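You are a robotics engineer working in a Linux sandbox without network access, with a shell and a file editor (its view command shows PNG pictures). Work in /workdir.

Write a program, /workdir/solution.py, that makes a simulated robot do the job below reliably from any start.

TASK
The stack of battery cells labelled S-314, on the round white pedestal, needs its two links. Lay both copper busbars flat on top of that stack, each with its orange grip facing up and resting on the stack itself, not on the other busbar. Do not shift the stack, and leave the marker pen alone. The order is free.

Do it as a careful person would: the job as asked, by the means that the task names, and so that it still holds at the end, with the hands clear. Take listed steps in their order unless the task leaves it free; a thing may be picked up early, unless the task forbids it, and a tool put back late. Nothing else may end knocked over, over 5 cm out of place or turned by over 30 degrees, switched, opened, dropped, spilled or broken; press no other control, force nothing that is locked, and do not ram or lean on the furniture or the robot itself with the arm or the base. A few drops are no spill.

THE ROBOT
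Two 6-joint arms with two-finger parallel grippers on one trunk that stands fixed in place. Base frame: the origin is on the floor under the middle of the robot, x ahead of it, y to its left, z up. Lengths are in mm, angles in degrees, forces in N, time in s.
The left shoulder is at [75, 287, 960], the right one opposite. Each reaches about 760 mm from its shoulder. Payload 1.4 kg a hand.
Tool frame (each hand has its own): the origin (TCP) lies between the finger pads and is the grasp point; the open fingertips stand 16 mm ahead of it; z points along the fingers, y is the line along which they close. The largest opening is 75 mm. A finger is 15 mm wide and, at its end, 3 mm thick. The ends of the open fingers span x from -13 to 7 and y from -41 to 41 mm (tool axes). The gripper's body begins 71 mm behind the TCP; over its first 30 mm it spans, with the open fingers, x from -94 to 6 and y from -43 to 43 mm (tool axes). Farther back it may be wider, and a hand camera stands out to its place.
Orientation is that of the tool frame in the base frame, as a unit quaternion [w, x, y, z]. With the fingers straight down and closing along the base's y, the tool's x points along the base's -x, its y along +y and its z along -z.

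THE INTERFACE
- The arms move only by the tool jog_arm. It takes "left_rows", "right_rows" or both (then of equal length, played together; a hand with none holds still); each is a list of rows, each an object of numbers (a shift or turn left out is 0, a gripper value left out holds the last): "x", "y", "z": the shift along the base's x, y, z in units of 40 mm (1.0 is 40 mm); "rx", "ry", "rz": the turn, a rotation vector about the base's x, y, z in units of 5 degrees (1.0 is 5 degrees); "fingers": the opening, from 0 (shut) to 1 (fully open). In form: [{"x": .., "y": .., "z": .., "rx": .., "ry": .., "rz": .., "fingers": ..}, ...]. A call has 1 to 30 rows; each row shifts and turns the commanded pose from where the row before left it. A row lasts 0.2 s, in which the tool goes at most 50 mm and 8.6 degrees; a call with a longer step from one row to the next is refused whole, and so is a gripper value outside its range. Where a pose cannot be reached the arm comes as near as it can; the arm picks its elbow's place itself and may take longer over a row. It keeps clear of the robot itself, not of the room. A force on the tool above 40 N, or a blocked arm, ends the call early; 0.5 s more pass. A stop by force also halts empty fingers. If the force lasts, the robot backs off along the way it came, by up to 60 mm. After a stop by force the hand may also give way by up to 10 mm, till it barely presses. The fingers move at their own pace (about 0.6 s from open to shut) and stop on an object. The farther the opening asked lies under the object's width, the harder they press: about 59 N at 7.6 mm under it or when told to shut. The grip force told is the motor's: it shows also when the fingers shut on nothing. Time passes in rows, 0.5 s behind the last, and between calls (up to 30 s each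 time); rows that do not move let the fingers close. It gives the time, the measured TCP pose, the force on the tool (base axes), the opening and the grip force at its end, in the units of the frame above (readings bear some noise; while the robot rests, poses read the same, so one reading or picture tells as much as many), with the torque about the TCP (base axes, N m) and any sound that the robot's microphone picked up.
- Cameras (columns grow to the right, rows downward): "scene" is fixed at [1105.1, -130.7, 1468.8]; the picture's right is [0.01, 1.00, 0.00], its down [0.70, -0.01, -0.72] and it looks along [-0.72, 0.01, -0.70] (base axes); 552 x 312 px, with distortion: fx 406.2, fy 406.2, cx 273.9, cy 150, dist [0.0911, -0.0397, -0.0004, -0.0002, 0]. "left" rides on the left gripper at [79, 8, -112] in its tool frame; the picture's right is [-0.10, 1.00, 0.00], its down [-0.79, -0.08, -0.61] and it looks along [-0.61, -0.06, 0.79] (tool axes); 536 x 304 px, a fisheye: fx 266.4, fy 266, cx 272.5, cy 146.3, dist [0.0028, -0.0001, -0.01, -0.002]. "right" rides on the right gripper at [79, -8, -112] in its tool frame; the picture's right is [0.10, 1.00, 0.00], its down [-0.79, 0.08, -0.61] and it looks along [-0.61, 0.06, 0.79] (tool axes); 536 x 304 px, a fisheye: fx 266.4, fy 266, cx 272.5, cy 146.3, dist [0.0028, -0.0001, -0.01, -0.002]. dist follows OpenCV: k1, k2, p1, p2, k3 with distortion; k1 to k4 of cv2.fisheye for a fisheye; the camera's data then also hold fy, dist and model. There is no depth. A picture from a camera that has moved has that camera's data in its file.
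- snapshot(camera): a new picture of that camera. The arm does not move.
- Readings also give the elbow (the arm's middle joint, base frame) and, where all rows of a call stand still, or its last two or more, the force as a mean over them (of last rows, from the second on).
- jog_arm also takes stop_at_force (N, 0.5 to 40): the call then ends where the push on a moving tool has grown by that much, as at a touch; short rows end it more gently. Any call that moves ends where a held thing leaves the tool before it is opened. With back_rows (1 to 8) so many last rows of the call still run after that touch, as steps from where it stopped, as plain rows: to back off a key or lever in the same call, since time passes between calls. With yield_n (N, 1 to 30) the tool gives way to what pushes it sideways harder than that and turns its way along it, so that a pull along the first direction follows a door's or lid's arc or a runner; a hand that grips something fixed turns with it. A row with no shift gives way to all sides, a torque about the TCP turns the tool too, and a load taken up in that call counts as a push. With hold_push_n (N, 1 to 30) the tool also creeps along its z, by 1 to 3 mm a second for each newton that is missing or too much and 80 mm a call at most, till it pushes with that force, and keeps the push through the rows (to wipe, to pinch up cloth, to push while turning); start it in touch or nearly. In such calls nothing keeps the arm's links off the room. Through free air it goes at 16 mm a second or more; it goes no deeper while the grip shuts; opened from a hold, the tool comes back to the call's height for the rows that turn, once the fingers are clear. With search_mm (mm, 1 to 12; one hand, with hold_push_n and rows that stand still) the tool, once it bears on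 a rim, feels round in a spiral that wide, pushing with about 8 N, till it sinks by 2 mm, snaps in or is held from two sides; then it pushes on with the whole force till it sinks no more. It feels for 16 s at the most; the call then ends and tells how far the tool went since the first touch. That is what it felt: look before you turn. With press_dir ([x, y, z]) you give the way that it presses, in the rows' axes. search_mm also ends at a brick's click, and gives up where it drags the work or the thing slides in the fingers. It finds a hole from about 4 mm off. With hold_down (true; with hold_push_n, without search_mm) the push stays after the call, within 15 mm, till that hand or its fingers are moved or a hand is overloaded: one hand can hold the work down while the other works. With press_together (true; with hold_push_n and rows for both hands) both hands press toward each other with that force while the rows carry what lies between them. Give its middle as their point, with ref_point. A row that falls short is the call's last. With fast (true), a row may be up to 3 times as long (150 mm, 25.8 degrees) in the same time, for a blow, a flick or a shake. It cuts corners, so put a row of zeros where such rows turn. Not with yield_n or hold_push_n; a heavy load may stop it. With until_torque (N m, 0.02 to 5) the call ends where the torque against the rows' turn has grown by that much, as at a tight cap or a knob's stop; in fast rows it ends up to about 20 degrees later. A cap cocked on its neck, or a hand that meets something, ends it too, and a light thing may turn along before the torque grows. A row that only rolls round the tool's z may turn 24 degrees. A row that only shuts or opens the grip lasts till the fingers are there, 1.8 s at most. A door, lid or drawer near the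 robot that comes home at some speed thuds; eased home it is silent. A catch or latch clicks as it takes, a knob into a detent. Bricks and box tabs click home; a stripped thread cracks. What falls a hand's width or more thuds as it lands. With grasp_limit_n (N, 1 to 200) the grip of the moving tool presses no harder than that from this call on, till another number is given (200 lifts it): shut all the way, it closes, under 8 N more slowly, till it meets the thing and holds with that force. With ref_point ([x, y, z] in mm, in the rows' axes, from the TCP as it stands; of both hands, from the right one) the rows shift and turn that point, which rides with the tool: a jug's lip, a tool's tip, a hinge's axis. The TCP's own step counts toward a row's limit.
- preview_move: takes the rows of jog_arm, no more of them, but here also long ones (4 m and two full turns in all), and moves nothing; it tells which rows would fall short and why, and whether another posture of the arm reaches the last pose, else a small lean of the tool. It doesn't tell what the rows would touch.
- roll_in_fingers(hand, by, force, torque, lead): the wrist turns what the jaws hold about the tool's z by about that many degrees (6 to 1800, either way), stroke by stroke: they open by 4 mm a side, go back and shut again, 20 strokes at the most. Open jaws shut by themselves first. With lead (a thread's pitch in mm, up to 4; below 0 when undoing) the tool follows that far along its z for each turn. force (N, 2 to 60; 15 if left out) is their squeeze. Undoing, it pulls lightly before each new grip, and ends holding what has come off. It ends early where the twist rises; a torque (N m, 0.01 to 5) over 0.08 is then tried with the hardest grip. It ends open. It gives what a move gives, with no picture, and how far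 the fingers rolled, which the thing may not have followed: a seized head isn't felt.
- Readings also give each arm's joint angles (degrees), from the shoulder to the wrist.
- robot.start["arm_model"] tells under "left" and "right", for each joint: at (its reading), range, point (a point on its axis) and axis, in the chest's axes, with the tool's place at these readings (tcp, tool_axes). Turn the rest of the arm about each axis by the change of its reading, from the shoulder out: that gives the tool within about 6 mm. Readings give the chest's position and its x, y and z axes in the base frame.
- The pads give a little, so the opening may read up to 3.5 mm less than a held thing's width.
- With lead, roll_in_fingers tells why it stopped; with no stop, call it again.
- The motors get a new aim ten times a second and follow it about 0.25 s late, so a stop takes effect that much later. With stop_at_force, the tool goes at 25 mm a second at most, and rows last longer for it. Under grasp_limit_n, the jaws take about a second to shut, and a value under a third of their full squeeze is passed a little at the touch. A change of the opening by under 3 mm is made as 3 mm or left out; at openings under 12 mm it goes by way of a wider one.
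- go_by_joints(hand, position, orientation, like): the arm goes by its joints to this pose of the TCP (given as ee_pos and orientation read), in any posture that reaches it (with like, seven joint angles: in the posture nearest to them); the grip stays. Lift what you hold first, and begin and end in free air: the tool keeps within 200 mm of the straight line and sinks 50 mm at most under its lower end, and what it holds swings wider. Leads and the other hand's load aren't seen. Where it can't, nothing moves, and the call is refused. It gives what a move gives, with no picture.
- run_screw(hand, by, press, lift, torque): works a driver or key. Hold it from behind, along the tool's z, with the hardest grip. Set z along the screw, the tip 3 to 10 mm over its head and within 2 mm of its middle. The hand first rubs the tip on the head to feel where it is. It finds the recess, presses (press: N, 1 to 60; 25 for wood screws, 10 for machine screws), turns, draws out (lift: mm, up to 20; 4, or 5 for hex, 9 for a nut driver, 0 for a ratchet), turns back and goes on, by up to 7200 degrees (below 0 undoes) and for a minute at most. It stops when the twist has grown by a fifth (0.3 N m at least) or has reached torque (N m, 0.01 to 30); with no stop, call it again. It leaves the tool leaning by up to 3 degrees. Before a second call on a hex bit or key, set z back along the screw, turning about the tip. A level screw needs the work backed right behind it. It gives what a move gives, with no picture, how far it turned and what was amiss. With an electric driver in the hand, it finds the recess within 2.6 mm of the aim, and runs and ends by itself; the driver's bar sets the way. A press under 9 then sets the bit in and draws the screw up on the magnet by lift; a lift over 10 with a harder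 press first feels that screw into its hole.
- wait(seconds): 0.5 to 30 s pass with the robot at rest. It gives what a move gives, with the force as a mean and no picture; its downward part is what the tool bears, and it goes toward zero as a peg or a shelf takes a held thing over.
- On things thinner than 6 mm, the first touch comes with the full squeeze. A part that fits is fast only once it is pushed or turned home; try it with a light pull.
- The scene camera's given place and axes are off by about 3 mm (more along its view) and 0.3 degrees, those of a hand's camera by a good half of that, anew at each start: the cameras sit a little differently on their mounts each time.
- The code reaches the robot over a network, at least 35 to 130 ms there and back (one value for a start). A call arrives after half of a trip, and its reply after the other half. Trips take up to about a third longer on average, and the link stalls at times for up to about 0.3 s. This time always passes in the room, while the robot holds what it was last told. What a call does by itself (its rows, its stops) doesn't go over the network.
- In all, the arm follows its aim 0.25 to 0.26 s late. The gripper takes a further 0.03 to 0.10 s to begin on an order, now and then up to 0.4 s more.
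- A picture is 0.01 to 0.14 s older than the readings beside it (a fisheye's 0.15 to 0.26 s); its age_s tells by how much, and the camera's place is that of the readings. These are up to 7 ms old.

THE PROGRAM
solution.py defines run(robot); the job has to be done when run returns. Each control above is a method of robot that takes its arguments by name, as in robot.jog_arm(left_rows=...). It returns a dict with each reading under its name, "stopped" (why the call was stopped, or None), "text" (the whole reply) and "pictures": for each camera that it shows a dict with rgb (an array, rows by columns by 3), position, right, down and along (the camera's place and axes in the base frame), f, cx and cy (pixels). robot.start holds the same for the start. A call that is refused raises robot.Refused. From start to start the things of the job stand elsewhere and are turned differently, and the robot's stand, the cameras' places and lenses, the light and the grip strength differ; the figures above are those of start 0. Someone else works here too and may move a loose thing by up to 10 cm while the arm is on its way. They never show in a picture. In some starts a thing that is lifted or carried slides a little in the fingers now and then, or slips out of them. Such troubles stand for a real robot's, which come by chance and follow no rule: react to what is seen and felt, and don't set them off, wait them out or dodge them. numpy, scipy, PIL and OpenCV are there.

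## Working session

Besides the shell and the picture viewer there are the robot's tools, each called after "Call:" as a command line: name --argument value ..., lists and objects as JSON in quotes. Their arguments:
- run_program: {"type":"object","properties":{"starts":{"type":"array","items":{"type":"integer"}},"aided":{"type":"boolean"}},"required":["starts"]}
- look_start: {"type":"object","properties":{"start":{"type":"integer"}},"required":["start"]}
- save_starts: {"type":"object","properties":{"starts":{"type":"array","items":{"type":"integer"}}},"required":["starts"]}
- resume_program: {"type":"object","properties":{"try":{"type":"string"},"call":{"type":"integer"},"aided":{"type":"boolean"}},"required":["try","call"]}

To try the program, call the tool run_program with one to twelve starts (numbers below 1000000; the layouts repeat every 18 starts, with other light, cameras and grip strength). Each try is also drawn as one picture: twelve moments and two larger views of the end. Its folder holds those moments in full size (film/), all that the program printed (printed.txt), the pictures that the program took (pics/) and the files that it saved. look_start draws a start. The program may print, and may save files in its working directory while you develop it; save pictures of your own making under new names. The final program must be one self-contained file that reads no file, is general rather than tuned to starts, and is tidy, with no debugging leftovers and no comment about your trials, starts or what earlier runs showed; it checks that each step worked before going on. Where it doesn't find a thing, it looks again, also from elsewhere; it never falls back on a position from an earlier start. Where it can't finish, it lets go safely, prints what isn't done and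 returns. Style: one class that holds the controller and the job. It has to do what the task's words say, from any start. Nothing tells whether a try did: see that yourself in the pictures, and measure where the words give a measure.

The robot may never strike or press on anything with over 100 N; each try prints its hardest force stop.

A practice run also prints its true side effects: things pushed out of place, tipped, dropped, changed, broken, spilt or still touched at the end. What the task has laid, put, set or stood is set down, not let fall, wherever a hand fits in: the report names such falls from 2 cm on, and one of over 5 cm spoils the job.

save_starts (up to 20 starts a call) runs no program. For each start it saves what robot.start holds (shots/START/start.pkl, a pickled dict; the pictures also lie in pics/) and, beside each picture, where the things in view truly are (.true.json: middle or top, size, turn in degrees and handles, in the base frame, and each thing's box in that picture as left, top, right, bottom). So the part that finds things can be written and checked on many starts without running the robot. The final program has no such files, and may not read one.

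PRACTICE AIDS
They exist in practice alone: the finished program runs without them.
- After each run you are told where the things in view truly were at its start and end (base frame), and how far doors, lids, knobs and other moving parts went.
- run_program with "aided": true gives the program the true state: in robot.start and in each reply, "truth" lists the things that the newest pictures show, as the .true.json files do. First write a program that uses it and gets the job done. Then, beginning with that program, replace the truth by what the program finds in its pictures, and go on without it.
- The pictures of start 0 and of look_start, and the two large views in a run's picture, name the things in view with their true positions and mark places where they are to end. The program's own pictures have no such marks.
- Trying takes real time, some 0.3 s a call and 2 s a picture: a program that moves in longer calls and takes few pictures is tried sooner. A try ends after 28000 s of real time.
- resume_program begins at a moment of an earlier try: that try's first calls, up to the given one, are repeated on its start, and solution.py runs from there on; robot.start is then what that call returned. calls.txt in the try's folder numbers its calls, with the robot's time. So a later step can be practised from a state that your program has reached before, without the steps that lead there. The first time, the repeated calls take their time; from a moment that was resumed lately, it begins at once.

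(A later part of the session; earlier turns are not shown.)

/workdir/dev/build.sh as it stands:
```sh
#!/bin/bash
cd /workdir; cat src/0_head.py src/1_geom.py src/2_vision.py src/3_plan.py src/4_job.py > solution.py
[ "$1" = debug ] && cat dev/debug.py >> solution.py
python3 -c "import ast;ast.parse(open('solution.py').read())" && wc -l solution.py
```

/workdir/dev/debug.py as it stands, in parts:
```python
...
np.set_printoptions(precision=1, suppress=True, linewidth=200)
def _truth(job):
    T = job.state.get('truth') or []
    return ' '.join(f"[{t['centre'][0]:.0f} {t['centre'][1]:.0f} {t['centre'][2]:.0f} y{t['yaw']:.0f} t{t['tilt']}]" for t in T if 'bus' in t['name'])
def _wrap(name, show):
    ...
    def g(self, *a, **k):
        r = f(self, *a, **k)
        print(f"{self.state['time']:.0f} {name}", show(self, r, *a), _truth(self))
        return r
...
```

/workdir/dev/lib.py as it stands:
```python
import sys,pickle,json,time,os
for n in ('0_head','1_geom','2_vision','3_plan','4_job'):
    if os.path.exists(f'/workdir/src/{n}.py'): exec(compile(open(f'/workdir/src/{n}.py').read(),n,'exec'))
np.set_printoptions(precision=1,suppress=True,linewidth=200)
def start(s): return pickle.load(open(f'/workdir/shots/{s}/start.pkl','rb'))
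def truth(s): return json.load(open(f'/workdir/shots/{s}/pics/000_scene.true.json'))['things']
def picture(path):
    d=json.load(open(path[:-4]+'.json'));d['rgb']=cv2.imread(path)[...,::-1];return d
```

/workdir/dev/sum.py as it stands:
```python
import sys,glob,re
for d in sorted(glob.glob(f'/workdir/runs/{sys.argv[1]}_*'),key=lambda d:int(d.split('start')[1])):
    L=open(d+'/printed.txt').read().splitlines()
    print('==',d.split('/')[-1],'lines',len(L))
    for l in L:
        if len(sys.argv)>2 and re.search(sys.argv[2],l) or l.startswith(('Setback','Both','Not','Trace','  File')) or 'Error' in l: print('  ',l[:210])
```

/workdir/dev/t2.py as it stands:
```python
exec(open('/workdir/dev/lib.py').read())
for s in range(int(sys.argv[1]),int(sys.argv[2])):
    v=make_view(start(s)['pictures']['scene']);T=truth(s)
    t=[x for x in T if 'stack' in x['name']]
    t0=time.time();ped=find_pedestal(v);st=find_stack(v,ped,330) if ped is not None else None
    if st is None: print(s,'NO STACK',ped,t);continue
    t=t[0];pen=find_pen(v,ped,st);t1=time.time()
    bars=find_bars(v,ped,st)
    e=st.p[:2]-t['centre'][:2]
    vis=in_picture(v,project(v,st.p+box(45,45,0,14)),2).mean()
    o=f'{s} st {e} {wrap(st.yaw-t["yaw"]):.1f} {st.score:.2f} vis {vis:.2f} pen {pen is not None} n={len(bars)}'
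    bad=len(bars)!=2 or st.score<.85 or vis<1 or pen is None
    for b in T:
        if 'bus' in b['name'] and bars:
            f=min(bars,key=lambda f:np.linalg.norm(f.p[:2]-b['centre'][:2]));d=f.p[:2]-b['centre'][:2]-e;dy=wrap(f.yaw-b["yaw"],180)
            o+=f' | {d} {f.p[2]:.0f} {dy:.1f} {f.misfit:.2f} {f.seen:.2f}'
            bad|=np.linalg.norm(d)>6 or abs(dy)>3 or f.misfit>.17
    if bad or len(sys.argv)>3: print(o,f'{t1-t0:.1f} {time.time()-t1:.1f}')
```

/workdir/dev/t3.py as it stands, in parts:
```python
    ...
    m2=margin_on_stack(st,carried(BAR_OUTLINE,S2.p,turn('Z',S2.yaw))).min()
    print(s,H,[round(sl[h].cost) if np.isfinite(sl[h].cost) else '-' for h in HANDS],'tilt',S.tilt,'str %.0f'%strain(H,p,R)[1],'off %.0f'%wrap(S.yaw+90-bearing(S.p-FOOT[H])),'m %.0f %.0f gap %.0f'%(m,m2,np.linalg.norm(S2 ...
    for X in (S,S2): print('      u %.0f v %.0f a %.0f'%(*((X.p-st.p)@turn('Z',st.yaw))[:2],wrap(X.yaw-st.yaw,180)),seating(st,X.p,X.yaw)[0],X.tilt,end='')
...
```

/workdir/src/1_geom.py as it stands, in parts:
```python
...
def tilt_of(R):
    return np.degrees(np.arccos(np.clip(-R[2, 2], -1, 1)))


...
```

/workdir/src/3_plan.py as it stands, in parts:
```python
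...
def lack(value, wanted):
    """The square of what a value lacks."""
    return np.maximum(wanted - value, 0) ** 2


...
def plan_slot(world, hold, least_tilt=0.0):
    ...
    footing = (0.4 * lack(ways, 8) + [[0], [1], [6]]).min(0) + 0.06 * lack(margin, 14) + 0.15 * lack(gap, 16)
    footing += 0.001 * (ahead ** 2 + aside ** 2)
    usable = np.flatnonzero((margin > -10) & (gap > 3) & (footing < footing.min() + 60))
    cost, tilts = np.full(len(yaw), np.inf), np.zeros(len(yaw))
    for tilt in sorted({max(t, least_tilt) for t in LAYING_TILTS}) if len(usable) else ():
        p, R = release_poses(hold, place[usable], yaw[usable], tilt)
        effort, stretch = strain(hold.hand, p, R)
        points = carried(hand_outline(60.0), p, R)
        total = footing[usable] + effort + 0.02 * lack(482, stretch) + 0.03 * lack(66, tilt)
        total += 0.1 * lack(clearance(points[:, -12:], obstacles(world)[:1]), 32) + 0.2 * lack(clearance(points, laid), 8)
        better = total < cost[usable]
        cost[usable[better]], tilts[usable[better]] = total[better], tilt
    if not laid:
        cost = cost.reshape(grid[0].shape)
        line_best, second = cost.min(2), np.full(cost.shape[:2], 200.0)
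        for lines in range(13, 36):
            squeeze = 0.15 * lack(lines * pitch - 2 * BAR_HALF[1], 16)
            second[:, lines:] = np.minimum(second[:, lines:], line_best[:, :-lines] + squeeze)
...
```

```bash
cd /workdir && python3 - <<'EOF'
s=open('src/3_plan.py').read()
a="total = footing[usable] + effort + 0.02 * lack(482, stretch) + 0.03 * lack(66, tilt)\n"
assert a in s
s=s.replace(a,"total = footing[usable] + effort + 0.02 * lack(482, stretch) + 0.05 * lack(40, abs(tilt - tilt_of(hold.R)))\n")
open('src/3_plan.py','w').write(s)
s=open('dev/t3.py').read()
s=s.replace("'%.1fs'%(t1-t0))","'cost2 %.0f'%S2.cost,'%.1fs'%(t1-t0),end='')")
open('dev/t3.py','w').write(s)
EOF
S=1 python3 dev/t3.py $(seq 0 17); python3 dev/t2.py 0 36 | tail -8; dev/build.sh debug; wc -l src/*
```

```text
0 right [213, 13] tilt 78.0 str 489 off -30 m 13 6 gap 15 cost2 10 0.3s      u 12 v 1 a -85 [ 15.7 -32.  -40.6] 78.0      u 52 v 5 a -85 [-24.2   7.8 -17.8] 78.0
1 right [13, 8] tilt 66.0 str 443 off 33 m 12 12 gap 15 cost2 4 0.3s      u 20 v -2 a 85 [  8.2 -24.6 -33.1] 66.0      u -20 v 2 a 85 [  8.2 -24.6 -33.1] 66.0
2 right [14, 13] tilt 70.0 str 474 off -1 m 15 15 gap 20 cost2 6 0.3s      u 14 v -20 a 15 [-15.8 -30.9   9.3] 70.0      u -13 v 17 a 15 [-15.1 -31.6   8.6] 70.0
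3 right ['-', 2] tilt 78.0 str 487 off -6 m 15 15 gap 15 cost2 1 0.3s      u -15 v -0 a -90 [ 17.  -29.5 -42. ] 78.0      u 25 v -0 a -90 [  7.  -19.5 -32. ] 78.0
4 right ['-', 29] tilt 78.0 str 504 off 18 m 10 3 gap 15 cost2 16 0.3s      u -12 v 3 a 75 [  8.7 -32.4 -32.9] 78.0      u -52 v 9 a 80 [-27.3   7.2 -17.2] 78.0
5 right [223, 24] tilt 78.0 str 503 off 16 m 11 3 gap 13 cost2 14 0.3s      u 15 v -3 a 80 [  9.6 -29.7 -34.2] 78.0      u 52 v -9 a 80 [-27.3   7.2 -17.2] 78.0
6 right [14, 1] tilt 66.0 str 479 off 3 m 15 15 gap 15 cost2 1 0.3s      u 18 v -0 a -90 [ 14.5 -27.  -39.5] 66.0      u -22 v -0 a -90 [  9.5 -22.  -34.5] 66.0
7 left [13, 14] tilt 78.0 str 479 off 0 m 14 13 gap 20 cost2 7 0.3s      u -14 v -16 a -20 [-16.4 -30.1   7.9] 78.0      u 15 v 18 a -20 [-17.3 -29.3   8.7] 78.0
8 right [216, 7] tilt 78.0 str 483 off 21 m 15 10 gap 18 cost2 6 0.3s      u 10 v -0 a -90 [ 22.  -34.5 -47. ] 78.0      u 53 v -4 a -90 [-20.5   8.  -18. ] 78.0
9 right [39, 15] tilt 74.0 str 475 off -21 m 14 13 gap 20 cost2 8 0.4s      u 14 v -16 a 20 [-16.4 -30.1   7.9] 74.0      u -15 v 18 a 20 [-17.3 -29.3   8.7] 74.0
10 right [234, 5] tilt 66.0 str 432 off 25 m 12 12 gap 15 cost2 2 0.3s      u 20 v -2 a 85 [  8.2 -24.6 -33.1] 66.0      u -20 v 2 a 85 [  8.2 -24.6 -33.1] 66.0
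11 right [38, 13] tilt 66.0 str 454 off 1 m 19 19 gap 20 cost2 6 0.3s      u -10 v -22 a -5 [-11.3 -34.6   8.5] 66.0      u 10 v 19 a -5 [-11.1 -34.8   8.3] 66.0
12 right ['-', 38] tilt 78.0 str 507 off -7 m 13 2 gap 13 cost2 19 0.4s      u 15 v 5 a 20 [-17.1 -29.5   8.5] 78.0      u 24 v -31 a 20 [-26.2 -20.4  10.4] 78.0
13 right [119, 9] tilt 78.0 str 497 off -1 m 15 10 gap 15 cost2 5 0.3s      u -13 v 0 a -90 [ 19.5 -32.  -44.5] 78.0      u -53 v 0 a -90 [-20.5   8.  -18. ] 78.0
14 right [50, 8] tilt 66.0 str 485 off 35 m 12 12 gap 15 cost2 4 0.3s      u 20 v -2 a 85 [  8.2 -24.6 -33.1] 66.0      u -20 v 2 a 85 [  8.2 -24.6 -33.1] 66.0
15 left [11, 13] tilt 78.0 str 493 off -13 m 13 7 gap 18 cost2 8 0.3s      u 12 v 1 a -85 [ 15.7 -32.  -40.6] 78.0      u 55 v -4 a -90 [-23.   10.5 -20.5] 78.0
16 right [13, 7] tilt 78.0 str 482 off 19 m 15 10 gap 18 cost2 6 0.4s      u 10 v 0 a -90 [ 22.  -34.5 -47. ] 78.0      u 53 v -4 a -90 [-20.5   8.  -18. ] 78.0
17 right [7, 3] tilt 66.0 str 402 off -19 m 15 15 gap 15 cost2 2 0.3s      u -18 v 0 a -90 [ 14.5 -27.  -39.5] 66.0      u 23 v 0 a -90 [  9.5 -22.  -34.5] 66.0
14 st [-1.6  1.1] 0.1 0.94 vis 1.00 pen False n=2 | [-1.7  0.7] 770 -0.8 0.08 1.10 | [-1.7  0.5] 770 0.4 0.08 1.18 0.5 0.1
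26 st [-8.2  2.7] 0.5 0.89 vis 1.00 pen True n=2 | [ 4.1 -2.6] 770 0.1 0.07 1.01 | [ 3.  -5.7] 770 0.5 0.07 1.15 0.3 0.1
1163 solution.py
   53 src/0_head.py
   85 src/1_geom.py
  359 src/2_vision.py
  205 src/3_plan.py
  429 src/4_job.py
 1131 total
```

```bash
cd /workdir && python3 - <<'EOF'
s=open('dev/debug.py').read()
s=s.replace("def _truth(job):","""import builtins
def _log(*a):
    with open('log.txt','a') as f: builtins.print(*a,file=f)
def print(*a):
    builtins.print(*[str(x)[:90] for x in a]); _log(*a)
def _truth(job):""")
s=s.replace("""        print(f"{self.state['time']:.0f} {name}\"""","""        _log(f"{self.state['time']:.0f} {name}\"""")
open('dev/debug.py','w').write(s)
s=open('dev/sum.py').read()
s=s.replace("L=open(d+'/printed.txt').read().splitlines()","L=open((glob.glob(d+'/**/log.txt',recursive=True)+[d+'/printed.txt'])[0]).read().splitlines()")
s=s.replace("glob.glob(f'/workdir/runs/{sys.argv[1]}_*')","glob.glob(f'/workdir/runs/{sys.argv[1]}'+('' if '_' in sys.argv[1] else '_*'))")
open('dev/sum.py','w').write(s)
EOF
dev/build.sh debug
```

```text
1168 solution.py
```

Call:
run_program --starts '[1,2,3,7,8,9]' --aided true

```text
start 1: the program ran to its end; ended at 190 s after 127 calls; force stops 0; side effects: none; picture: runs/014_start1/film.png
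truly, at the start (base frame, mm): copper busbar middle [535.0, 85.0, 777.0], turned -168.0 degrees; cell stack middle [650.0, -110.0, 818.0], turned 56.0 degrees; copper busbar middle [593.0, 160.0, 777.0], turned -15.0 degrees
truly, at the end (base frame, mm): copper busbar middle [663.0, -95.0, 868.0], turned -37.0 degrees; cell stack middle [650.0, -110.0, 818.0], turned 56.0 degrees; copper busbar middle [635.0, -127.0, 868.0], turned -39.0 degrees
Setback: stopped in row 5 (right hand): the held thing left the tool; the commanded pose i
Setback: stopped in row 16 (right hand): the held thing left the tool; the commanded pose 
Both busbars lie on the stack.

start 2: the program ran to its end; ended at 129 s after 94 calls; force stops 0; side effects: none; picture: runs/014_start2/film.png
truly, at the start (base frame, mm): copper busbar middle [483.0, -42.0, 777.0], turned 127.0 degrees; cell stack middle [692.0, -13.0, 818.0], turned 99.0 degrees; copper busbar middle [559.0, 112.0, 777.0], turned 170.0 degrees; marker pen middle [667.0, 181.0, 779.0], turned -135.0 degrees
truly, at the end (base frame, mm): copper busbar middle [709.0, 6.0, 871.0], turned 116.0 degrees; cell stack middle [692.0, -13.0, 818.0], turned 99.0 degrees; copper busbar middle [675.0, -31.0, 871.0], turned 111.0 degrees
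Both busbars lie on the stack.

start 3: the program ran to its end; ended at 190 s after 134 calls; force stops 0; side effects: none; picture: runs/014_start3/film.png
truly, at the start (base frame, mm): copper busbar middle [491.0, -65.0, 777.0], turned 124.0 degrees; cell stack middle [790.0, -177.0, 818.0], turned -176.0 degrees; copper busbar middle [469.0, 33.0, 777.0], turned -131.0 degrees
truly, at the end (base frame, mm): copper busbar middle [804.0, -177.0, 868.0], turned 91.0 degrees; cell stack middle [790.0, -177.0, 818.0], turned -176.0 degrees; copper busbar middle [767.0, -180.0, 868.0], turned -89.0 degrees
Setback: the busbar is not where it was seen.
Setback: stopped in row 5 (right hand): the held thing left the tool; the commanded pose i
Both busbars lie on the stack.

start 7: the program ran to its end; ended at 146 s after 101 calls; force stops 0; side effects: none; picture: runs/014_start7/film.png
truly, at the start (base frame, mm): copper busbar middle [530.0, 72.0, 777.0], turned -60.0 degrees; cell stack middle [681.0, -62.0, 818.0], turned 80.0 degrees; copper busbar middle [596.0, 107.0, 777.0], turned 158.0 degrees
truly, at the end (base frame, mm): copper busbar middle [695.0, -73.0, 871.0], turned -114.0 degrees; cell stack middle [681.0, -62.0, 818.0], turned 80.0 degrees; copper busbar middle [658.0, -45.0, 871.0], turned -117.0 degrees
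Setback: something has been moved.
Both busbars lie on the stack.

start 8: the program ran to its end; ended at 163 s after 122 calls; force stops 0; side effects: none; picture: runs/014_start8/film.png
truly, at the start (base frame, mm): copper busbar middle [537.0, -99.0, 777.0], turned -158.0 degrees; cell stack middle [760.0, -70.0, 818.0], turned -141.0 degrees; copper busbar middle [624.0, 116.0, 777.0], turned -135.0 degrees
truly, at the end (base frame, mm): copper busbar middle [756.0, -74.0, 868.0], turned -55.0 degrees; cell stack middle [760.0, -70.0, 818.0], turned -141.0 degrees; copper busbar middle [720.0, -99.0, 873.0], turned -55.0 degrees
Both busbars lie on the stack.

start 9: the program ran to its end; ended at 163 s after 111 calls; force stops 0; side effects: none; picture: runs/014_start9/film.png
truly, at the start (base frame, mm): copper busbar middle [569.0, 57.0, 777.0], turned 53.0 degrees; cell stack middle [713.0, -107.0, 818.0], turned 65.0 degrees; copper busbar middle [549.0, 156.0, 777.0], turned -78.0 degrees
truly, at the end (base frame, mm): copper busbar middle [737.0, -99.0, 871.0], turned 90.0 degrees; cell stack middle [713.0, -107.0, 818.0], turned 65.0 degrees; copper busbar middle [690.0, -114.0, 871.0], turned -90.0 degrees
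Setback: the busbar is not where it was seen.
Both busbars lie on the stack.
```

```bash
cd /workdir; python3 dev/sum.py 014 'choose|check_hold|let_go|correct' | cut -c1-175
```

```text
== 014_start1 lines 56
   7 choose_grasp right ends=False cost 16 head 13 tilt 45 layer right [535 85 777 y-168 t0] [593 160 777 y-15 t0]
   Setback: stopped in row 5 (right hand): the held thing left the tool; the commanded pose is now the measured one.
   32 choose_grasp right ends=False cost 16 head 10 tilt 45 layer right [532 84 777 y-170 t0] [593 160 777 y-15 t0]
   49 check_hold [10.5  0.3 19.5] rot[-65.2   1.6 -62.4] w24.2 [528 87 807 y-169 t1] [593 160 777 y-15 t0]
   Setback: stopped in row 16 (right hand): the held thing left the tool; the commanded pose is now the measured one.
   60 choose_grasp right ends=True cost 6 head 343 tilt 45 layer right [537 -2 777 y-107 t0] [593 160 777 y-15 t0]
   77 check_hold [10.1 -0.9 21.6] rot[-0.2  1.  -0.2] w43.0 [538 0 808 y-105 t0] [593 160 777 y-15 t0]
   82 check_hold [10.4 -0.2 20.8] rot[-0.6  1.  -0.9] w43.0 [653 -103 901 y-38 t23] [593 160 777 y-15 t0]
   91 correct 8.6 [-2.4 -8.1] off [ 2.4  8.1 -1.3] 1.0 tilt 66.0 [658 -103 873 y-38 t24] [593 160 777 y-15 t0]
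   99 correct 2.7 [ 1.7 -2.3] off [ 0.7 10.4 -1.5] 2.1 tilt 66.0 [661 -97 873 y-38 t24] [593 160 777 y-15 t0]
   102 let_go  [663 -95 868 y-37 t0] [593 160 777 y-15 t0]
   108 choose_grasp left ends=False cost 17 head 345 tilt 45 layer right [663 -95 868 y-37 t0] [593 160 777 y-15 t0]
   124 check_hold [-4.7  0.4 27.6] rot[-70.8   0.5 -60.9] w24.2 [663 -95 868 y-37 t0] [587 156 806 y-16 t2]
   127 check_hold [-3.3 -0.  28.3] rot[-71.6   1.8 -58.3] w24.0 [663 -95 868 y-37 t0] [552 78 810 y-40 t6]
   137 let_go  [663 -95 868 y-37 t0] [557 76 777 y-39 t0]
   143 choose_grasp right ends=True cost 1 head 411 tilt 45 layer right [663 -95 868 y-37 t0] [557 76 777 y-39 t0]
   160 check_hold [13.7 -1.1 18.6] rot[ 0.1  4.  -1.8] w43.0 [663 -95 868 y-37 t0] [555 75 807 y-39 t1]
   165 check_hold [13.3 -0.9 18.4] rot[ 0.5  3.  -1.3] w43.0 [663 -95 868 y-37 t0] [630 -124 899 y-37 t25]
   173 correct 4.3 [-1.   3.2] off [ 1.7  7.2 -0.8] -1.1 tilt 66.0 [663 -95 868 y-37 t0] [633 -122 873 y-36 t25]
   181 correct 1.8 [-0.1 -1.6] off [ 1.7  8.8 -1.1] -0.4 tilt 66.0 [663 -95 868 y-37 t0] [634 -128 873 y-39 t26]
   184 let_go  [663 -95 868 y-37 t0] [635 -127 868 y-39 t0]
   Both busbars lie on the stack.
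== 014_start2 lines 41
   6 choose_grasp right ends=True cost 0 head 397 tilt 45 layer right [483 -42 777 y127 t0] [559 112 777 y170 t0]
   21 check_hold [10.7  1.6 20.5] rot[ 0.8 -5.5 -0.2] w42.9 [479 -41 809 y127 t1] [559 112 777 y170 t0]
   26 check_hold [10.5  1.4 21. ] rot[ 0.  -4.6 -0.9] w42.9 [693 -8 901 y115 t38] [559 112 777 y170 t0]
   32 correct 19.7 [-14.3 -14.3] off [14.3 14.3  2.7] -0.3 tilt 78.0 [695 -9 879 y114 t39] [559 112 777 y170 t0]
   39 correct 5.0 [2.7 4.5] off [11.6  9.8  3.3] -0.6 tilt 78.0 [709 8 879 y114 t39] [559 112 777 y170 t0]
   46 correct 2.0 [0.2 2.1] off [11.4  7.7  2.8] 0.0 tilt 78.0 [706 5 879 y114 t39] [559 112 777 y170 t0]
   49 let_go  [709 6 871 y116 t4] [559 112 777 y170 t0]
   56 choose_grasp left ends=False cost 39 head 351 tilt 45 layer right [709 6 871 y116 t4] [559 112 777 y170 t0]
   71 check_hold [-16.2  -1.4  46.7] rot[-68.8  -3.7 -63.3] w23.9 [709 6 871 y116 t4] [556 110 809 y173 t1]
   77 check_hold [-17.8  -0.2  47.6] rot[-66.3  -2.2 -65.2] w23.9 [709 6 871 y116 t4] [515 -50 802 y105 t4]
   86 let_go  [709 6 871 y116 t4] [519 -56 777 y105 t0]
   93 choose_grasp right ends=True cost 0 head 375 tilt 45 layer right [709 6 871 y116 t4] [519 -56 777 y105 t0]
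   108 check_hold [10.3  1.7 20.8] rot[ 1.2 -5.1  0.7] w42.9 [709 6 871 y116 t4] [517 -56 809 y103 t1]
   112 check_hold [10.7  1.5 20.5] rot[ 1.  -5.1  1. ] w42.9 [709 6 871 y116 t4] [670 -34 906 y114 t38]
   119 correct 2.3 [ 1.2 -2.2] off [10.3  9.8  0.7] 1.3 tilt 78.0 [709 6 871 y116 t4] [672 -33 878 y114 t39]
   122 let_go  [709 6 871 y116 t4] [675 -31 871 y111 t4]
   Both busbars lie on the stack.
== 014_start3 lines 61
   6 choose_grasp right ends=True cost 0 head 394 tilt 45 layer right [491 -65 777 y124 t0] [469 33 777 y-131 t0]
   Setback: the busbar is not where it was seen.
   20 choose_grasp right ends=True cost 1 head 405 tilt 45 layer right [582 -37 777 y135 t0] [469 33 777 y-131 t0]
   36 check_hold [14.5 -0.8 18.6] rot[-0.1  0.1 -1.1] w42.8 [580 -37 807 y135 t1] [469 33 777 y-131 t0]
   40 check_hold [13.3 -0.6 19.2] rot[ 0.6 -0.3 -0.8] w42.8 [783 -172 888 y92 t34] [469 33 777 y-131 t0]
   46 correct 15.2 [-14.8   6.2] off [14.8 -6.2  7.4] -0.0 tilt 78.0 [787 -171 874 y93 t37] [469 33 777 y-131 t0]
   54 correct 1.1 [-0.9 -0. ] off [15.7 -6.2  7.7] 0.4 tilt 78.0 [801 -177 874 y93 t36] [469 33 777 y-131 t0]
   56 let_go  [804 -177 868 y91 t0] [469 33 777 y-131 t0]
   64 choose_grasp right ends=False cost 14 head 48 tilt 45 layer right [804 -177 868 y91 t0] [469 33 777 y-131 t0]
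   79 check_hold [10.8  0.9 21.3] rot[-67.2   3.2 -61.1] w24.2 [804 -177 868 y91 t0] [465 32 808 y-131 t1]
   82 check_hold [11.8  0.5 20.1] rot[-67.    4.2 -60.3] w24.2 [804 -177 868 y91 t0] [574 -86 809 y-122 t2]
   92 let_go  [804 -177 868 y91 t0] [582 -81 777 y-121 t0]
   98 choose_grasp right ends=True cost 8 head 329 tilt 45 layer right [804 -177 868 y91 t0] [582 -81 777 y-121 t0]
   Setback: stopped in row 5 (right hand): the held thing left the tool; the commanded pose is now the measured one.
   120 choose_grasp left ends=True cost 14 head 320 tilt 45 layer right [804 -177 868 y91 t0] [585 -82 777 y-129 t0]
   136 check_hold [ 9.8 -2.2 18.6] rot[-1.5  1.5  3. ] w42.8 [804 -177 868 y91 t0] [582 -82 809 y-130 t1]
   138 check_hold [ 9.8 -1.8 18.3] rot[-2.3  2.4  2.9] w42.8 [804 -177 868 y91 t0] [580 -41 802 y-111 t2]
   147 let_go  [804 -177 868 y91 t0] [585 -45 777 y-112 t0]
   155 choose_grasp right ends=True cost 7 head 338 tilt 45 layer right [804 -177 868 y91 t0] [585 -45 777 y-112 t0]
   171 check_hold [10.3 -1.1 21.1] rot[ 1.3 -1.9 -1.3] w42.8 [804 -177 868 y91 t0] [585 -46 809 y-112 t1]
   176 check_hold [10.5 -1.1 19.8] rot[ 1.2 -2.3 -1.5] w42.8 [804 -177 868 y91 t0] [760 -181 899 y-87 t35]
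   181 correct 2.3 [ 1.4 -0.8] off [14.2 -5.4 10. ] -1.1 tilt 78.0 [804 -177 868 y91 t0] [763 -180 874 y-87 t35]
   183 let_go  [804 -177 868 y91 t0] [767 -180 868 y-89 t0]
   Both busbars lie on the stack.
== 014_start7 lines 44
   6 choose_grasp left ends=True cost 9 head 392 tilt 45 layer left [530 72 777 y-60 t0] [596 107 777 y158 t0]
   Setback: something has been moved.
   19 choose_grasp left ends=True cost 10 head 391 tilt 45 layer left [472 99 777 y-60 t0] [596 107 777 y158 t0]
   34 check_hold [10.5  3.7 18.3] rot[-3.2 -3.1  3.6] w42.8 [468 104 809 y-60 t1] [596 107 777 y158 t0]
   40 check_hold [10.   2.6 17.3] rot[-4.  -2.8  3.5] w42.8 [694 -73 893 y-118 t34] [596 107 777 y158 t0]
   46 correct 8.5 [5.7 0.8] off [-5.7 -0.8 11.2] 6.3 tilt 78.0 [699 -74 878 y-119 t37] [596 107 777 y158 t0]
   54 correct 3.7 [-0.4  3.6] off [-5.4 -4.3 11.2] 4.7 tilt 78.0 [693 -72 878 y-113 t35] [596 107 777 y158 t0]
   57 let_go  [695 -73 871 y-114 t4] [596 107 777 y158 t0]
   64 choose_grasp left ends=False cost 14 head 338 tilt 45 layer left [695 -73 871 y-114 t4] [596 107 777 y158 t0]
   80 check_hold [11.2  1.6 16.3] rot[-67.6   3.2 -59.4] w24.1 [695 -73 871 y-114 t4] [592 106 808 y158 t1]
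   83 check_hold [11.1  2.6 17.5] rot[-68.1   3.4 -59.1] w24.1 [695 -73 871 y-114 t4] [577 122 813 y-170 t3]
   94 let_go  [695 -73 871 y-114 t4] [581 120 777 y-170 t0]
   100 choose_grasp left ends=True cost 12 head 278 tilt 45 layer left [695 -73 871 y-114 t4] [581 120 777 y-170 t0]
   116 check_hold [ 9.2 -0.4 19.1] rot[ 0.4 -3.2  0.1] w42.8 [695 -73 871 y-114 t4] [580 120 808 y-171 t1]
   121 check_hold [ 8.7  1.2 18.4] rot[ 0.5 -4.4 -0. ] w42.8 [695 -73 871 y-114 t4] [655 -37 904 y-111 t35]
   128 correct 5.7 [2.6 1.2] off [-7.9 -5.5 11. ] -2.0 tilt 78.0 [695 -73 871 y-114 t4] [657 -39 877 y-111 t36]
   136 correct 1.9 [-0.3 -2.5] off [-7.7 -3.  10.6] -1.9 tilt 78.0 [695 -73 871 y-114 t4] [654 -42 877 y-118 t36]
   139 let_go  [695 -73 871 y-114 t4] [658 -45 871 y-117 t4]
   Both busbars lie on the stack.
== 014_start8 lines 52
   6 choose_grasp right ends=False cost 14 head 21 tilt 45 layer right [537 -99 777 y-158 t0] [624 116 777 y-135 t0]
   21 check_hold [10.1 -0.5 18.8] rot[-66.5   2.7 -60.9] w24.3 [535 -102 807 y-159 t1] [624 116 777 y-135 t0]
   24 check_hold [10.5 -0.9 17. ] rot[-64.8   2.8 -61.9] w24.3 [526 -74 809 y-121 t1] [624 116 777 y-135 t0]
   34 let_go  [533 -69 777 y-121 t0] [624 116 777 y-135 t0]
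   40 choose_grasp right ends=True cost 10 head 329 tilt 45 layer right [533 -69 777 y-121 t0] [624 116 777 y-135 t0]
   56 check_hold [ 9.1 -2.4 20. ] rot[ 1.9  0.5 -0.7] w42.9 [532 -71 808 y-121 t1] [624 116 777 y-135 t0]
   62 check_hold [ 9.2 -1.5 19.1] rot[-0.7  4.4 -3.4] w42.9 [741 -78 884 y-50 t33] [624 116 777 y-135 t0]
   67 correct 3.5 [-3.2 -0.5] off [ 3.2  0.5 13.2] -1.1 tilt 78.0 [748 -79 875 y-53 t35] [624 116 777 y-135 t0]
   74 correct 4.5 [-4.1 -1.5] off [ 7.2  2.  14.2] -0.5 tilt 78.0 [748 -79 875 y-54 t34] [624 116 777 y-135 t0]
   82 correct 1.9 [0.4 1.6] off [ 6.9  0.4 14.4] -1.5 tilt 78.0 [753 -76 875 y-54 t34] [624 116 777 y-135 t0]
   84 let_go  [756 -74 868 y-55 t0] [624 116 777 y-135 t0]
   92 choose_grasp left ends=True cost 16 head 315 tilt 45 layer right [756 -74 868 y-55 t0] [624 116 777 y-135 t0]
   107 check_hold [10.2 -1.9 18. ] rot[ 3.2 -2.1 -2.4] w42.9 [756 -74 868 y-55 t0] [622 117 807 y-134 t1]
   111 check_hold [ 9.9 -2.  18. ] rot[ 2.5 -2.2 -2.6] w42.9 [756 -74 868 y-55 t0] [548 27 809 y-93 t3]
   119 let_go  [756 -74 868 y-55 t0] [552 25 777 y-94 t0]
   125 choose_grasp right ends=True cost 4 head 356 tilt 45 layer right [756 -74 868 y-55 t0] [552 25 777 y-94 t0]
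   141 check_hold [ 9.9 -2.7 20.1] rot[ 0.7  0.3 -2.4] w42.9 [756 -74 868 y-55 t0] [550 21 809 y-93 t1]
   146 check_hold [10.4 -2.4 19.5] rot[ 1.2 -0.2 -2.5] w42.9 [756 -74 868 y-55 t0] [712 -104 910 y-54 t34]
   154 correct 3.2 [2.2 1.6] off [ 4.7 -1.2  9.8] -2.5 tilt 78.0 [756 -74 868 y-55 t0] [717 -101 880 y-53 t36]
   156 let_go  [756 -74 868 y-55 t0] [720 -99 873 y-55 t0]
   Both busbars lie on the stack.
== 014_start9 lines 51
   6 choose_grasp right ends=False cost 15 head 52 tilt 45 layer right [569 57 777 y53 t0] [549 156 777 y-78 t0]
   23 check_hold [ 8.2  3.5 23.8] rot[-65.2  -1.7 -63.4] w24.0 [565 55 807 y51 t1] [549 156 777 y-78 t0]
   26 check_hold [ 8.8  2.8 21.7] rot[-64.8  -1.6 -62.7] w24.0 [535 -20 807 y70 t3] [549 156 777 y-78 t0]
   33 let_go  [540 -17 777 y70 t0] [549 156 777 y-78 t0]
   39 choose_grasp right ends=True cost 7 head 340 tilt 45 layer right [540 -17 777 y70 t0] [549 156 777 y-78 t0]
   Setback: the busbar is not where it was seen.
   53 choose_grasp right ends=True cost 4 head 344 tilt 45 layer right [566 -89 777 y73 t0] [549 156 777 y-78 t0]
   68 check_hold [11.7  1.7 21.6] rot[-1.3 -0.9  0.1] w42.8 [564 -90 809 y74 t1] [549 156 777 y-78 t0]
   73 check_hold [10.7  1.9 23.1] rot[-0.7 -0.9  0.4] w42.8 [730 -100 899 y88 t27] [549 156 777 y-78 t0]
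   80 correct 2.4 [2.2 0.2] off [-2.2 -0.2  1.7] 0.3 tilt 70.0 [735 -98 877 y89 t30] [549 156 777 y-78 t0]
   83 let_go  [737 -99 871 y90 t4] [549 156 777 y-78 t0]
   90 choose_grasp left ends=True cost 16 head 372 tilt 45 layer right [737 -99 871 y90 t4] [549 156 777 y-78 t0]
   106 check_hold [ 7.3  0.7 16.6] rot[ 0.9  4.4 -1. ] w42.8 [737 -99 871 y90 t4] [546 158 808 y-77 t1]
   109 check_hold [ 7.   0.7 16.8] rot[ 1.3  4.4 -0.6] w42.8 [737 -99 871 y90 t4] [542 77 809 y-84 t5]
   118 let_go  [737 -99 871 y90 t4] [541 77 777 y-83 t0]
   123 choose_grasp right ends=True cost 3 head 367 tilt 45 layer right [737 -99 871 y90 t4] [541 77 777 y-83 t0]
   140 check_hold [11.4  1.9 21.5] rot[-1.7  0.5 -0.5] w42.8 [737 -99 871 y90 t4] [540 76 806 y-82 t0]
   145 check_hold [12.   1.4 20.8] rot[-1.1 -0.5  0.1] w42.8 [737 -99 871 y90 t4] [682 -118 906 y-91 t26]
   154 correct 1.4 [-1.2  0.6] off [-1.1 -0.8 -0.1] -0.1 tilt 70.0 [737 -99 871 y90 t4] [688 -115 879 y-90 t28]
   157 let_go  [737 -99 871 y90 t4] [690 -114 871 y-90 t4]
   Both busbars lie on the stack.
```

Call:
run_program --starts '[6,10,11,12,13,14,15,16,17,22,23,30]' --aided true

```text
start 6: the program ran to its end; ended at 84 s after 61 calls; force stops 0; side effects: none; picture: runs/015_start6/film.png
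truly, at the start (base frame, mm): copper busbar middle [472.0, -37.0, 777.0], turned -2.0 degrees; cell stack middle [692.0, -27.0, 818.0], turned 27.0 degrees; copper busbar middle [537.0, 60.0, 777.0], turned 85.0 degrees; marker pen middle [643.0, 77.0, 779.0], turned -135.0 degrees
truly, at the end (base frame, mm): copper busbar middle [673.0, -36.0, 868.0], turned -66.0 degrees; cell stack middle [692.0, -27.0, 818.0], turned 27.0 degrees; copper busbar middle [710.0, -20.0, 868.0], turned 113.0 degrees
Both busbars lie on the stack.

start 10: the program ran to its end; ended at 265 s after 188 calls; force stops 0; side effects: none; picture: runs/015_start10/film.png
truly, at the start (base frame, mm): copper busbar middle [659.0, -18.0, 777.0], turned -165.0 degrees; cell stack middle [685.0, -225.0, 818.0], turned 37.0 degrees; copper busbar middle [579.0, 47.0, 777.0], turned -101.0 degrees
truly, at the end (base frame, mm): copper busbar middle [672.0, -234.0, 868.0], turned 120.0 degrees; cell stack middle [685.0, -225.0, 818.0], turned 37.0 degrees; copper busbar middle [702.0, -211.0, 868.0], turned -61.0 degrees
Setback: something has been moved.
Setback: stopped in row 5 (right hand): the held thing left the tool; the commanded pose i
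Setback: stopped in row 5 (right hand): the held thing left the tool; the commanded pose i
Both busbars lie on the stack.

start 11: the program ran to its end; ended at 132 s after 98 calls; force stops 0; side effects: none; picture: runs/015_start11/film.png
truly, at the start (base frame, mm): copper busbar middle [523.0, -34.0, 777.0], turned 124.0 degrees; cell stack middle [703.0, -130.0, 818.0], turned 110.0 degrees; copper busbar middle [491.0, 100.0, 777.0], turned -150.0 degrees
truly, at the end (base frame, mm): copper busbar middle [726.0, -134.0, 871.0], turned 103.0 degrees; cell stack middle [703.0, -130.0, 818.0], turned 110.0 degrees; copper busbar middle [678.0, -130.0, 871.0], turned -76.0 degrees
Both busbars lie on the stack.

start 12: the program ran to its end; ended at 86 s after 61 calls; force stops 0; side effects: none; picture: runs/015_start12/film.png
truly, at the start (base frame, mm): copper busbar middle [658.0, -218.0, 777.0], turned -43.0 degrees; cell stack middle [821.0, -185.0, 818.0], turned -110.0 degrees; copper busbar middle [540.0, -32.0, 777.0], turned 160.0 degrees
truly, at the end (base frame, mm): copper busbar middle [821.0, -201.0, 871.0], turned -91.0 degrees; cell stack middle [821.0, -185.0, 818.0], turned -110.0 degrees; copper busbar middle [783.0, -195.0, 872.0], turned 82.0 degrees
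Both busbars lie on the stack.

start 13: the program ran to its end; ended at 174 s after 124 calls; force stops 0; side effects: none; picture: runs/015_start13/film.png
truly, at the start (base frame, mm): copper busbar middle [552.0, -15.0, 777.0], turned -1.0 degrees; cell stack middle [781.0, -27.0, 818.0], turned 20.0 degrees; copper busbar middle [513.0, 144.0, 777.0], turned -105.0 degrees
truly, at the end (base frame, mm): copper busbar middle [730.0, -39.0, 873.0], turned 114.0 degrees; cell stack middle [781.0, -27.0, 818.0], turned 20.0 degrees; copper busbar middle [766.0, -30.0, 868.0], turned -71.0 degrees
Setback: the busbar is not where it was seen.
Both busbars lie on the stack.

start 14: the program ran to its end; ended at 131 s after 89 calls; force stops 0; side effects: none; picture: runs/015_start14/film.png
truly, at the start (base frame, mm): copper busbar middle [610.0, -61.0, 777.0], turned -125.0 degrees; cell stack middle [704.0, -149.0, 818.0], turned 54.0 degrees; copper busbar middle [550.0, 115.0, 777.0], turned 118.0 degrees
truly, at the end (base frame, mm): copper busbar middle [691.0, -163.0, 868.0], turned 139.0 degrees; cell stack middle [704.0, -149.0, 818.0], turned 54.0 degrees; copper busbar middle [717.0, -134.0, 868.0], turned 141.0 degrees
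Both busbars lie on the stack.

start 15: the program ran to its end; ended at 139 s after 96 calls; force stops 0; side effects: none; picture: runs/015_start15/film.png
truly, at the start (base frame, mm): copper busbar middle [509.0, -71.0, 777.0], turned -100.0 degrees; cell stack middle [678.0, -141.0, 818.0], turned 126.0 degrees; copper busbar middle [445.0, 72.0, 777.0], turned 94.0 degrees
truly, at the end (base frame, mm): copper busbar middle [655.0, -96.0, 873.0], turned -145.0 degrees; cell stack middle [678.0, -141.0, 818.0], turned 126.0 degrees; copper busbar middle [672.0, -131.0, 868.0], turned 40.0 degrees
Setback: something has been moved.
Both busbars lie on the stack.

start 16: the program ran to its end; ended at 162 s after 119 calls; force stops 0; side effects: none; picture: runs/015_start16/film.png
truly, at the start (base frame, mm): copper busbar middle [500.0, -63.0, 777.0], turned -20.0 degrees; cell stack middle [716.0, 52.0, 818.0], turned -133.0 degrees; copper busbar middle [536.0, 144.0, 777.0], turned -16.0 degrees
truly, at the end (base frame, mm): copper busbar middle [713.0, 47.0, 868.0], turned -44.0 degrees; cell stack middle [716.0, 52.0, 818.0], turned -133.0 degrees; copper busbar middle [680.0, 16.0, 873.0], turned -45.0 degrees
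Setback: stopped in row 5 (right hand): the held thing left the tool; the commanded pose i
Both busbars lie on the stack.

start 17: the program ran to its end; ended at 125 s after 91 calls; force stops 0; side effects: none; picture: runs/015_start17/film.png
truly, at the start (base frame, mm): copper busbar middle [583.0, 76.0, 777.0], turned -32.0 degrees; cell stack middle [631.0, -97.0, 818.0], turned -180.0 degrees; copper busbar middle [433.0, 75.0, 777.0], turned 176.0 degrees; marker pen middle [660.0, 189.0, 779.0], turned -135.0 degrees
truly, at the end (base frame, mm): copper busbar middle [608.0, -98.0, 868.0], turned -89.0 degrees; cell stack middle [631.0, -97.0, 818.0], turned -180.0 degrees; copper busbar middle [647.0, -98.0, 868.0], turned 92.0 degrees
Both busbars lie on the stack.

start 22: the program ran to its end; ended at 258 s after 159 calls; force stops 0; side effects: busbar tipped; busbar was dropped, not set down; copper busbar was let fall 5 cm into its place; picture: runs/015_start22/film.png
truly, at the start (base frame, mm): copper busbar middle [655.0, -211.0, 777.0], turned -141.0 degrees; cell stack middle [808.0, -135.0, 818.0], turned 45.0 degrees; copper busbar middle [579.0, -5.0, 777.0], turned 84.0 degrees
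truly, at the end (base frame, mm): copper busbar middle [797.0, -136.0, 868.0], turned -62.0 degrees; cell stack middle [808.0, -135.0, 818.0], turned 45.0 degrees; copper busbar middle [687.0, -33.0, 777.0], turned 93.0 degrees
Setback: stopped in row 8 (right hand): the held thing left the tool; the commanded pose i
Setback: the fingers did not get round the grip.
Setback: the busbar is not where it was seen.
Setback: the busbar is not where it was seen.
Setback: the busbar is not where it was seen.
Setback: the busbar is not where it was seen.
Setback: the busbar is not where it was seen.
Not done: 1 of the two busbars not seen lying on the stack (the busbar is not where it was

start 23: the program ran to its end; ended at 302 s after 188 calls; force stops 0; side effects: none; picture: runs/015_start23/film.png
truly, at the start (base frame, mm): copper busbar middle [670.0, 50.0, 777.0], turned 23.0 degrees; cell stack middle [786.0, -48.0, 818.0], turned -134.0 degrees; copper busbar middle [508.0, 44.0, 777.0], turned -121.0 degrees
truly, at the end (base frame, mm): copper busbar middle [670.0, 50.0, 777.0], turned 23.0 degrees; cell stack middle [786.0, -48.0, 818.0], turned -134.0 degrees; copper busbar middle [519.0, 32.0, 777.0], turned -92.0 degrees
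Setback: the busbar did not come to its slot.
Setback: the held busbar was not seen on the stack.
Setback: the held busbar was not seen on the stack.
Setback: the held busbar was not seen on the stack.
Setback: the held busbar was not seen on the stack.
Setback: the held busbar was not seen on the stack.
Not done: 2 of the two busbars not seen lying on the stack (the held busbar was not seen o

start 30: the program ran to its end; ended at 95 s after 59 calls; force stops 0; side effects: none; picture: runs/015_start30/film.png
truly, at the start (base frame, mm): copper busbar middle [658.0, -218.0, 777.0], turned -43.0 degrees; cell stack middle [821.0, -184.0, 818.0], turned -110.0 degrees; copper busbar middle [540.0, -32.0, 777.0], turned 160.0 degrees
truly, at the end (base frame, mm): copper busbar middle [776.0, -197.0, 872.0], turned -97.0 degrees; cell stack middle [821.0, -184.0, 818.0], turned -110.0 degrees; copper busbar middle [817.0, -199.0, 871.0], turned 89.0 degrees
Setback: something has been moved.
Both busbars lie on the stack.
```

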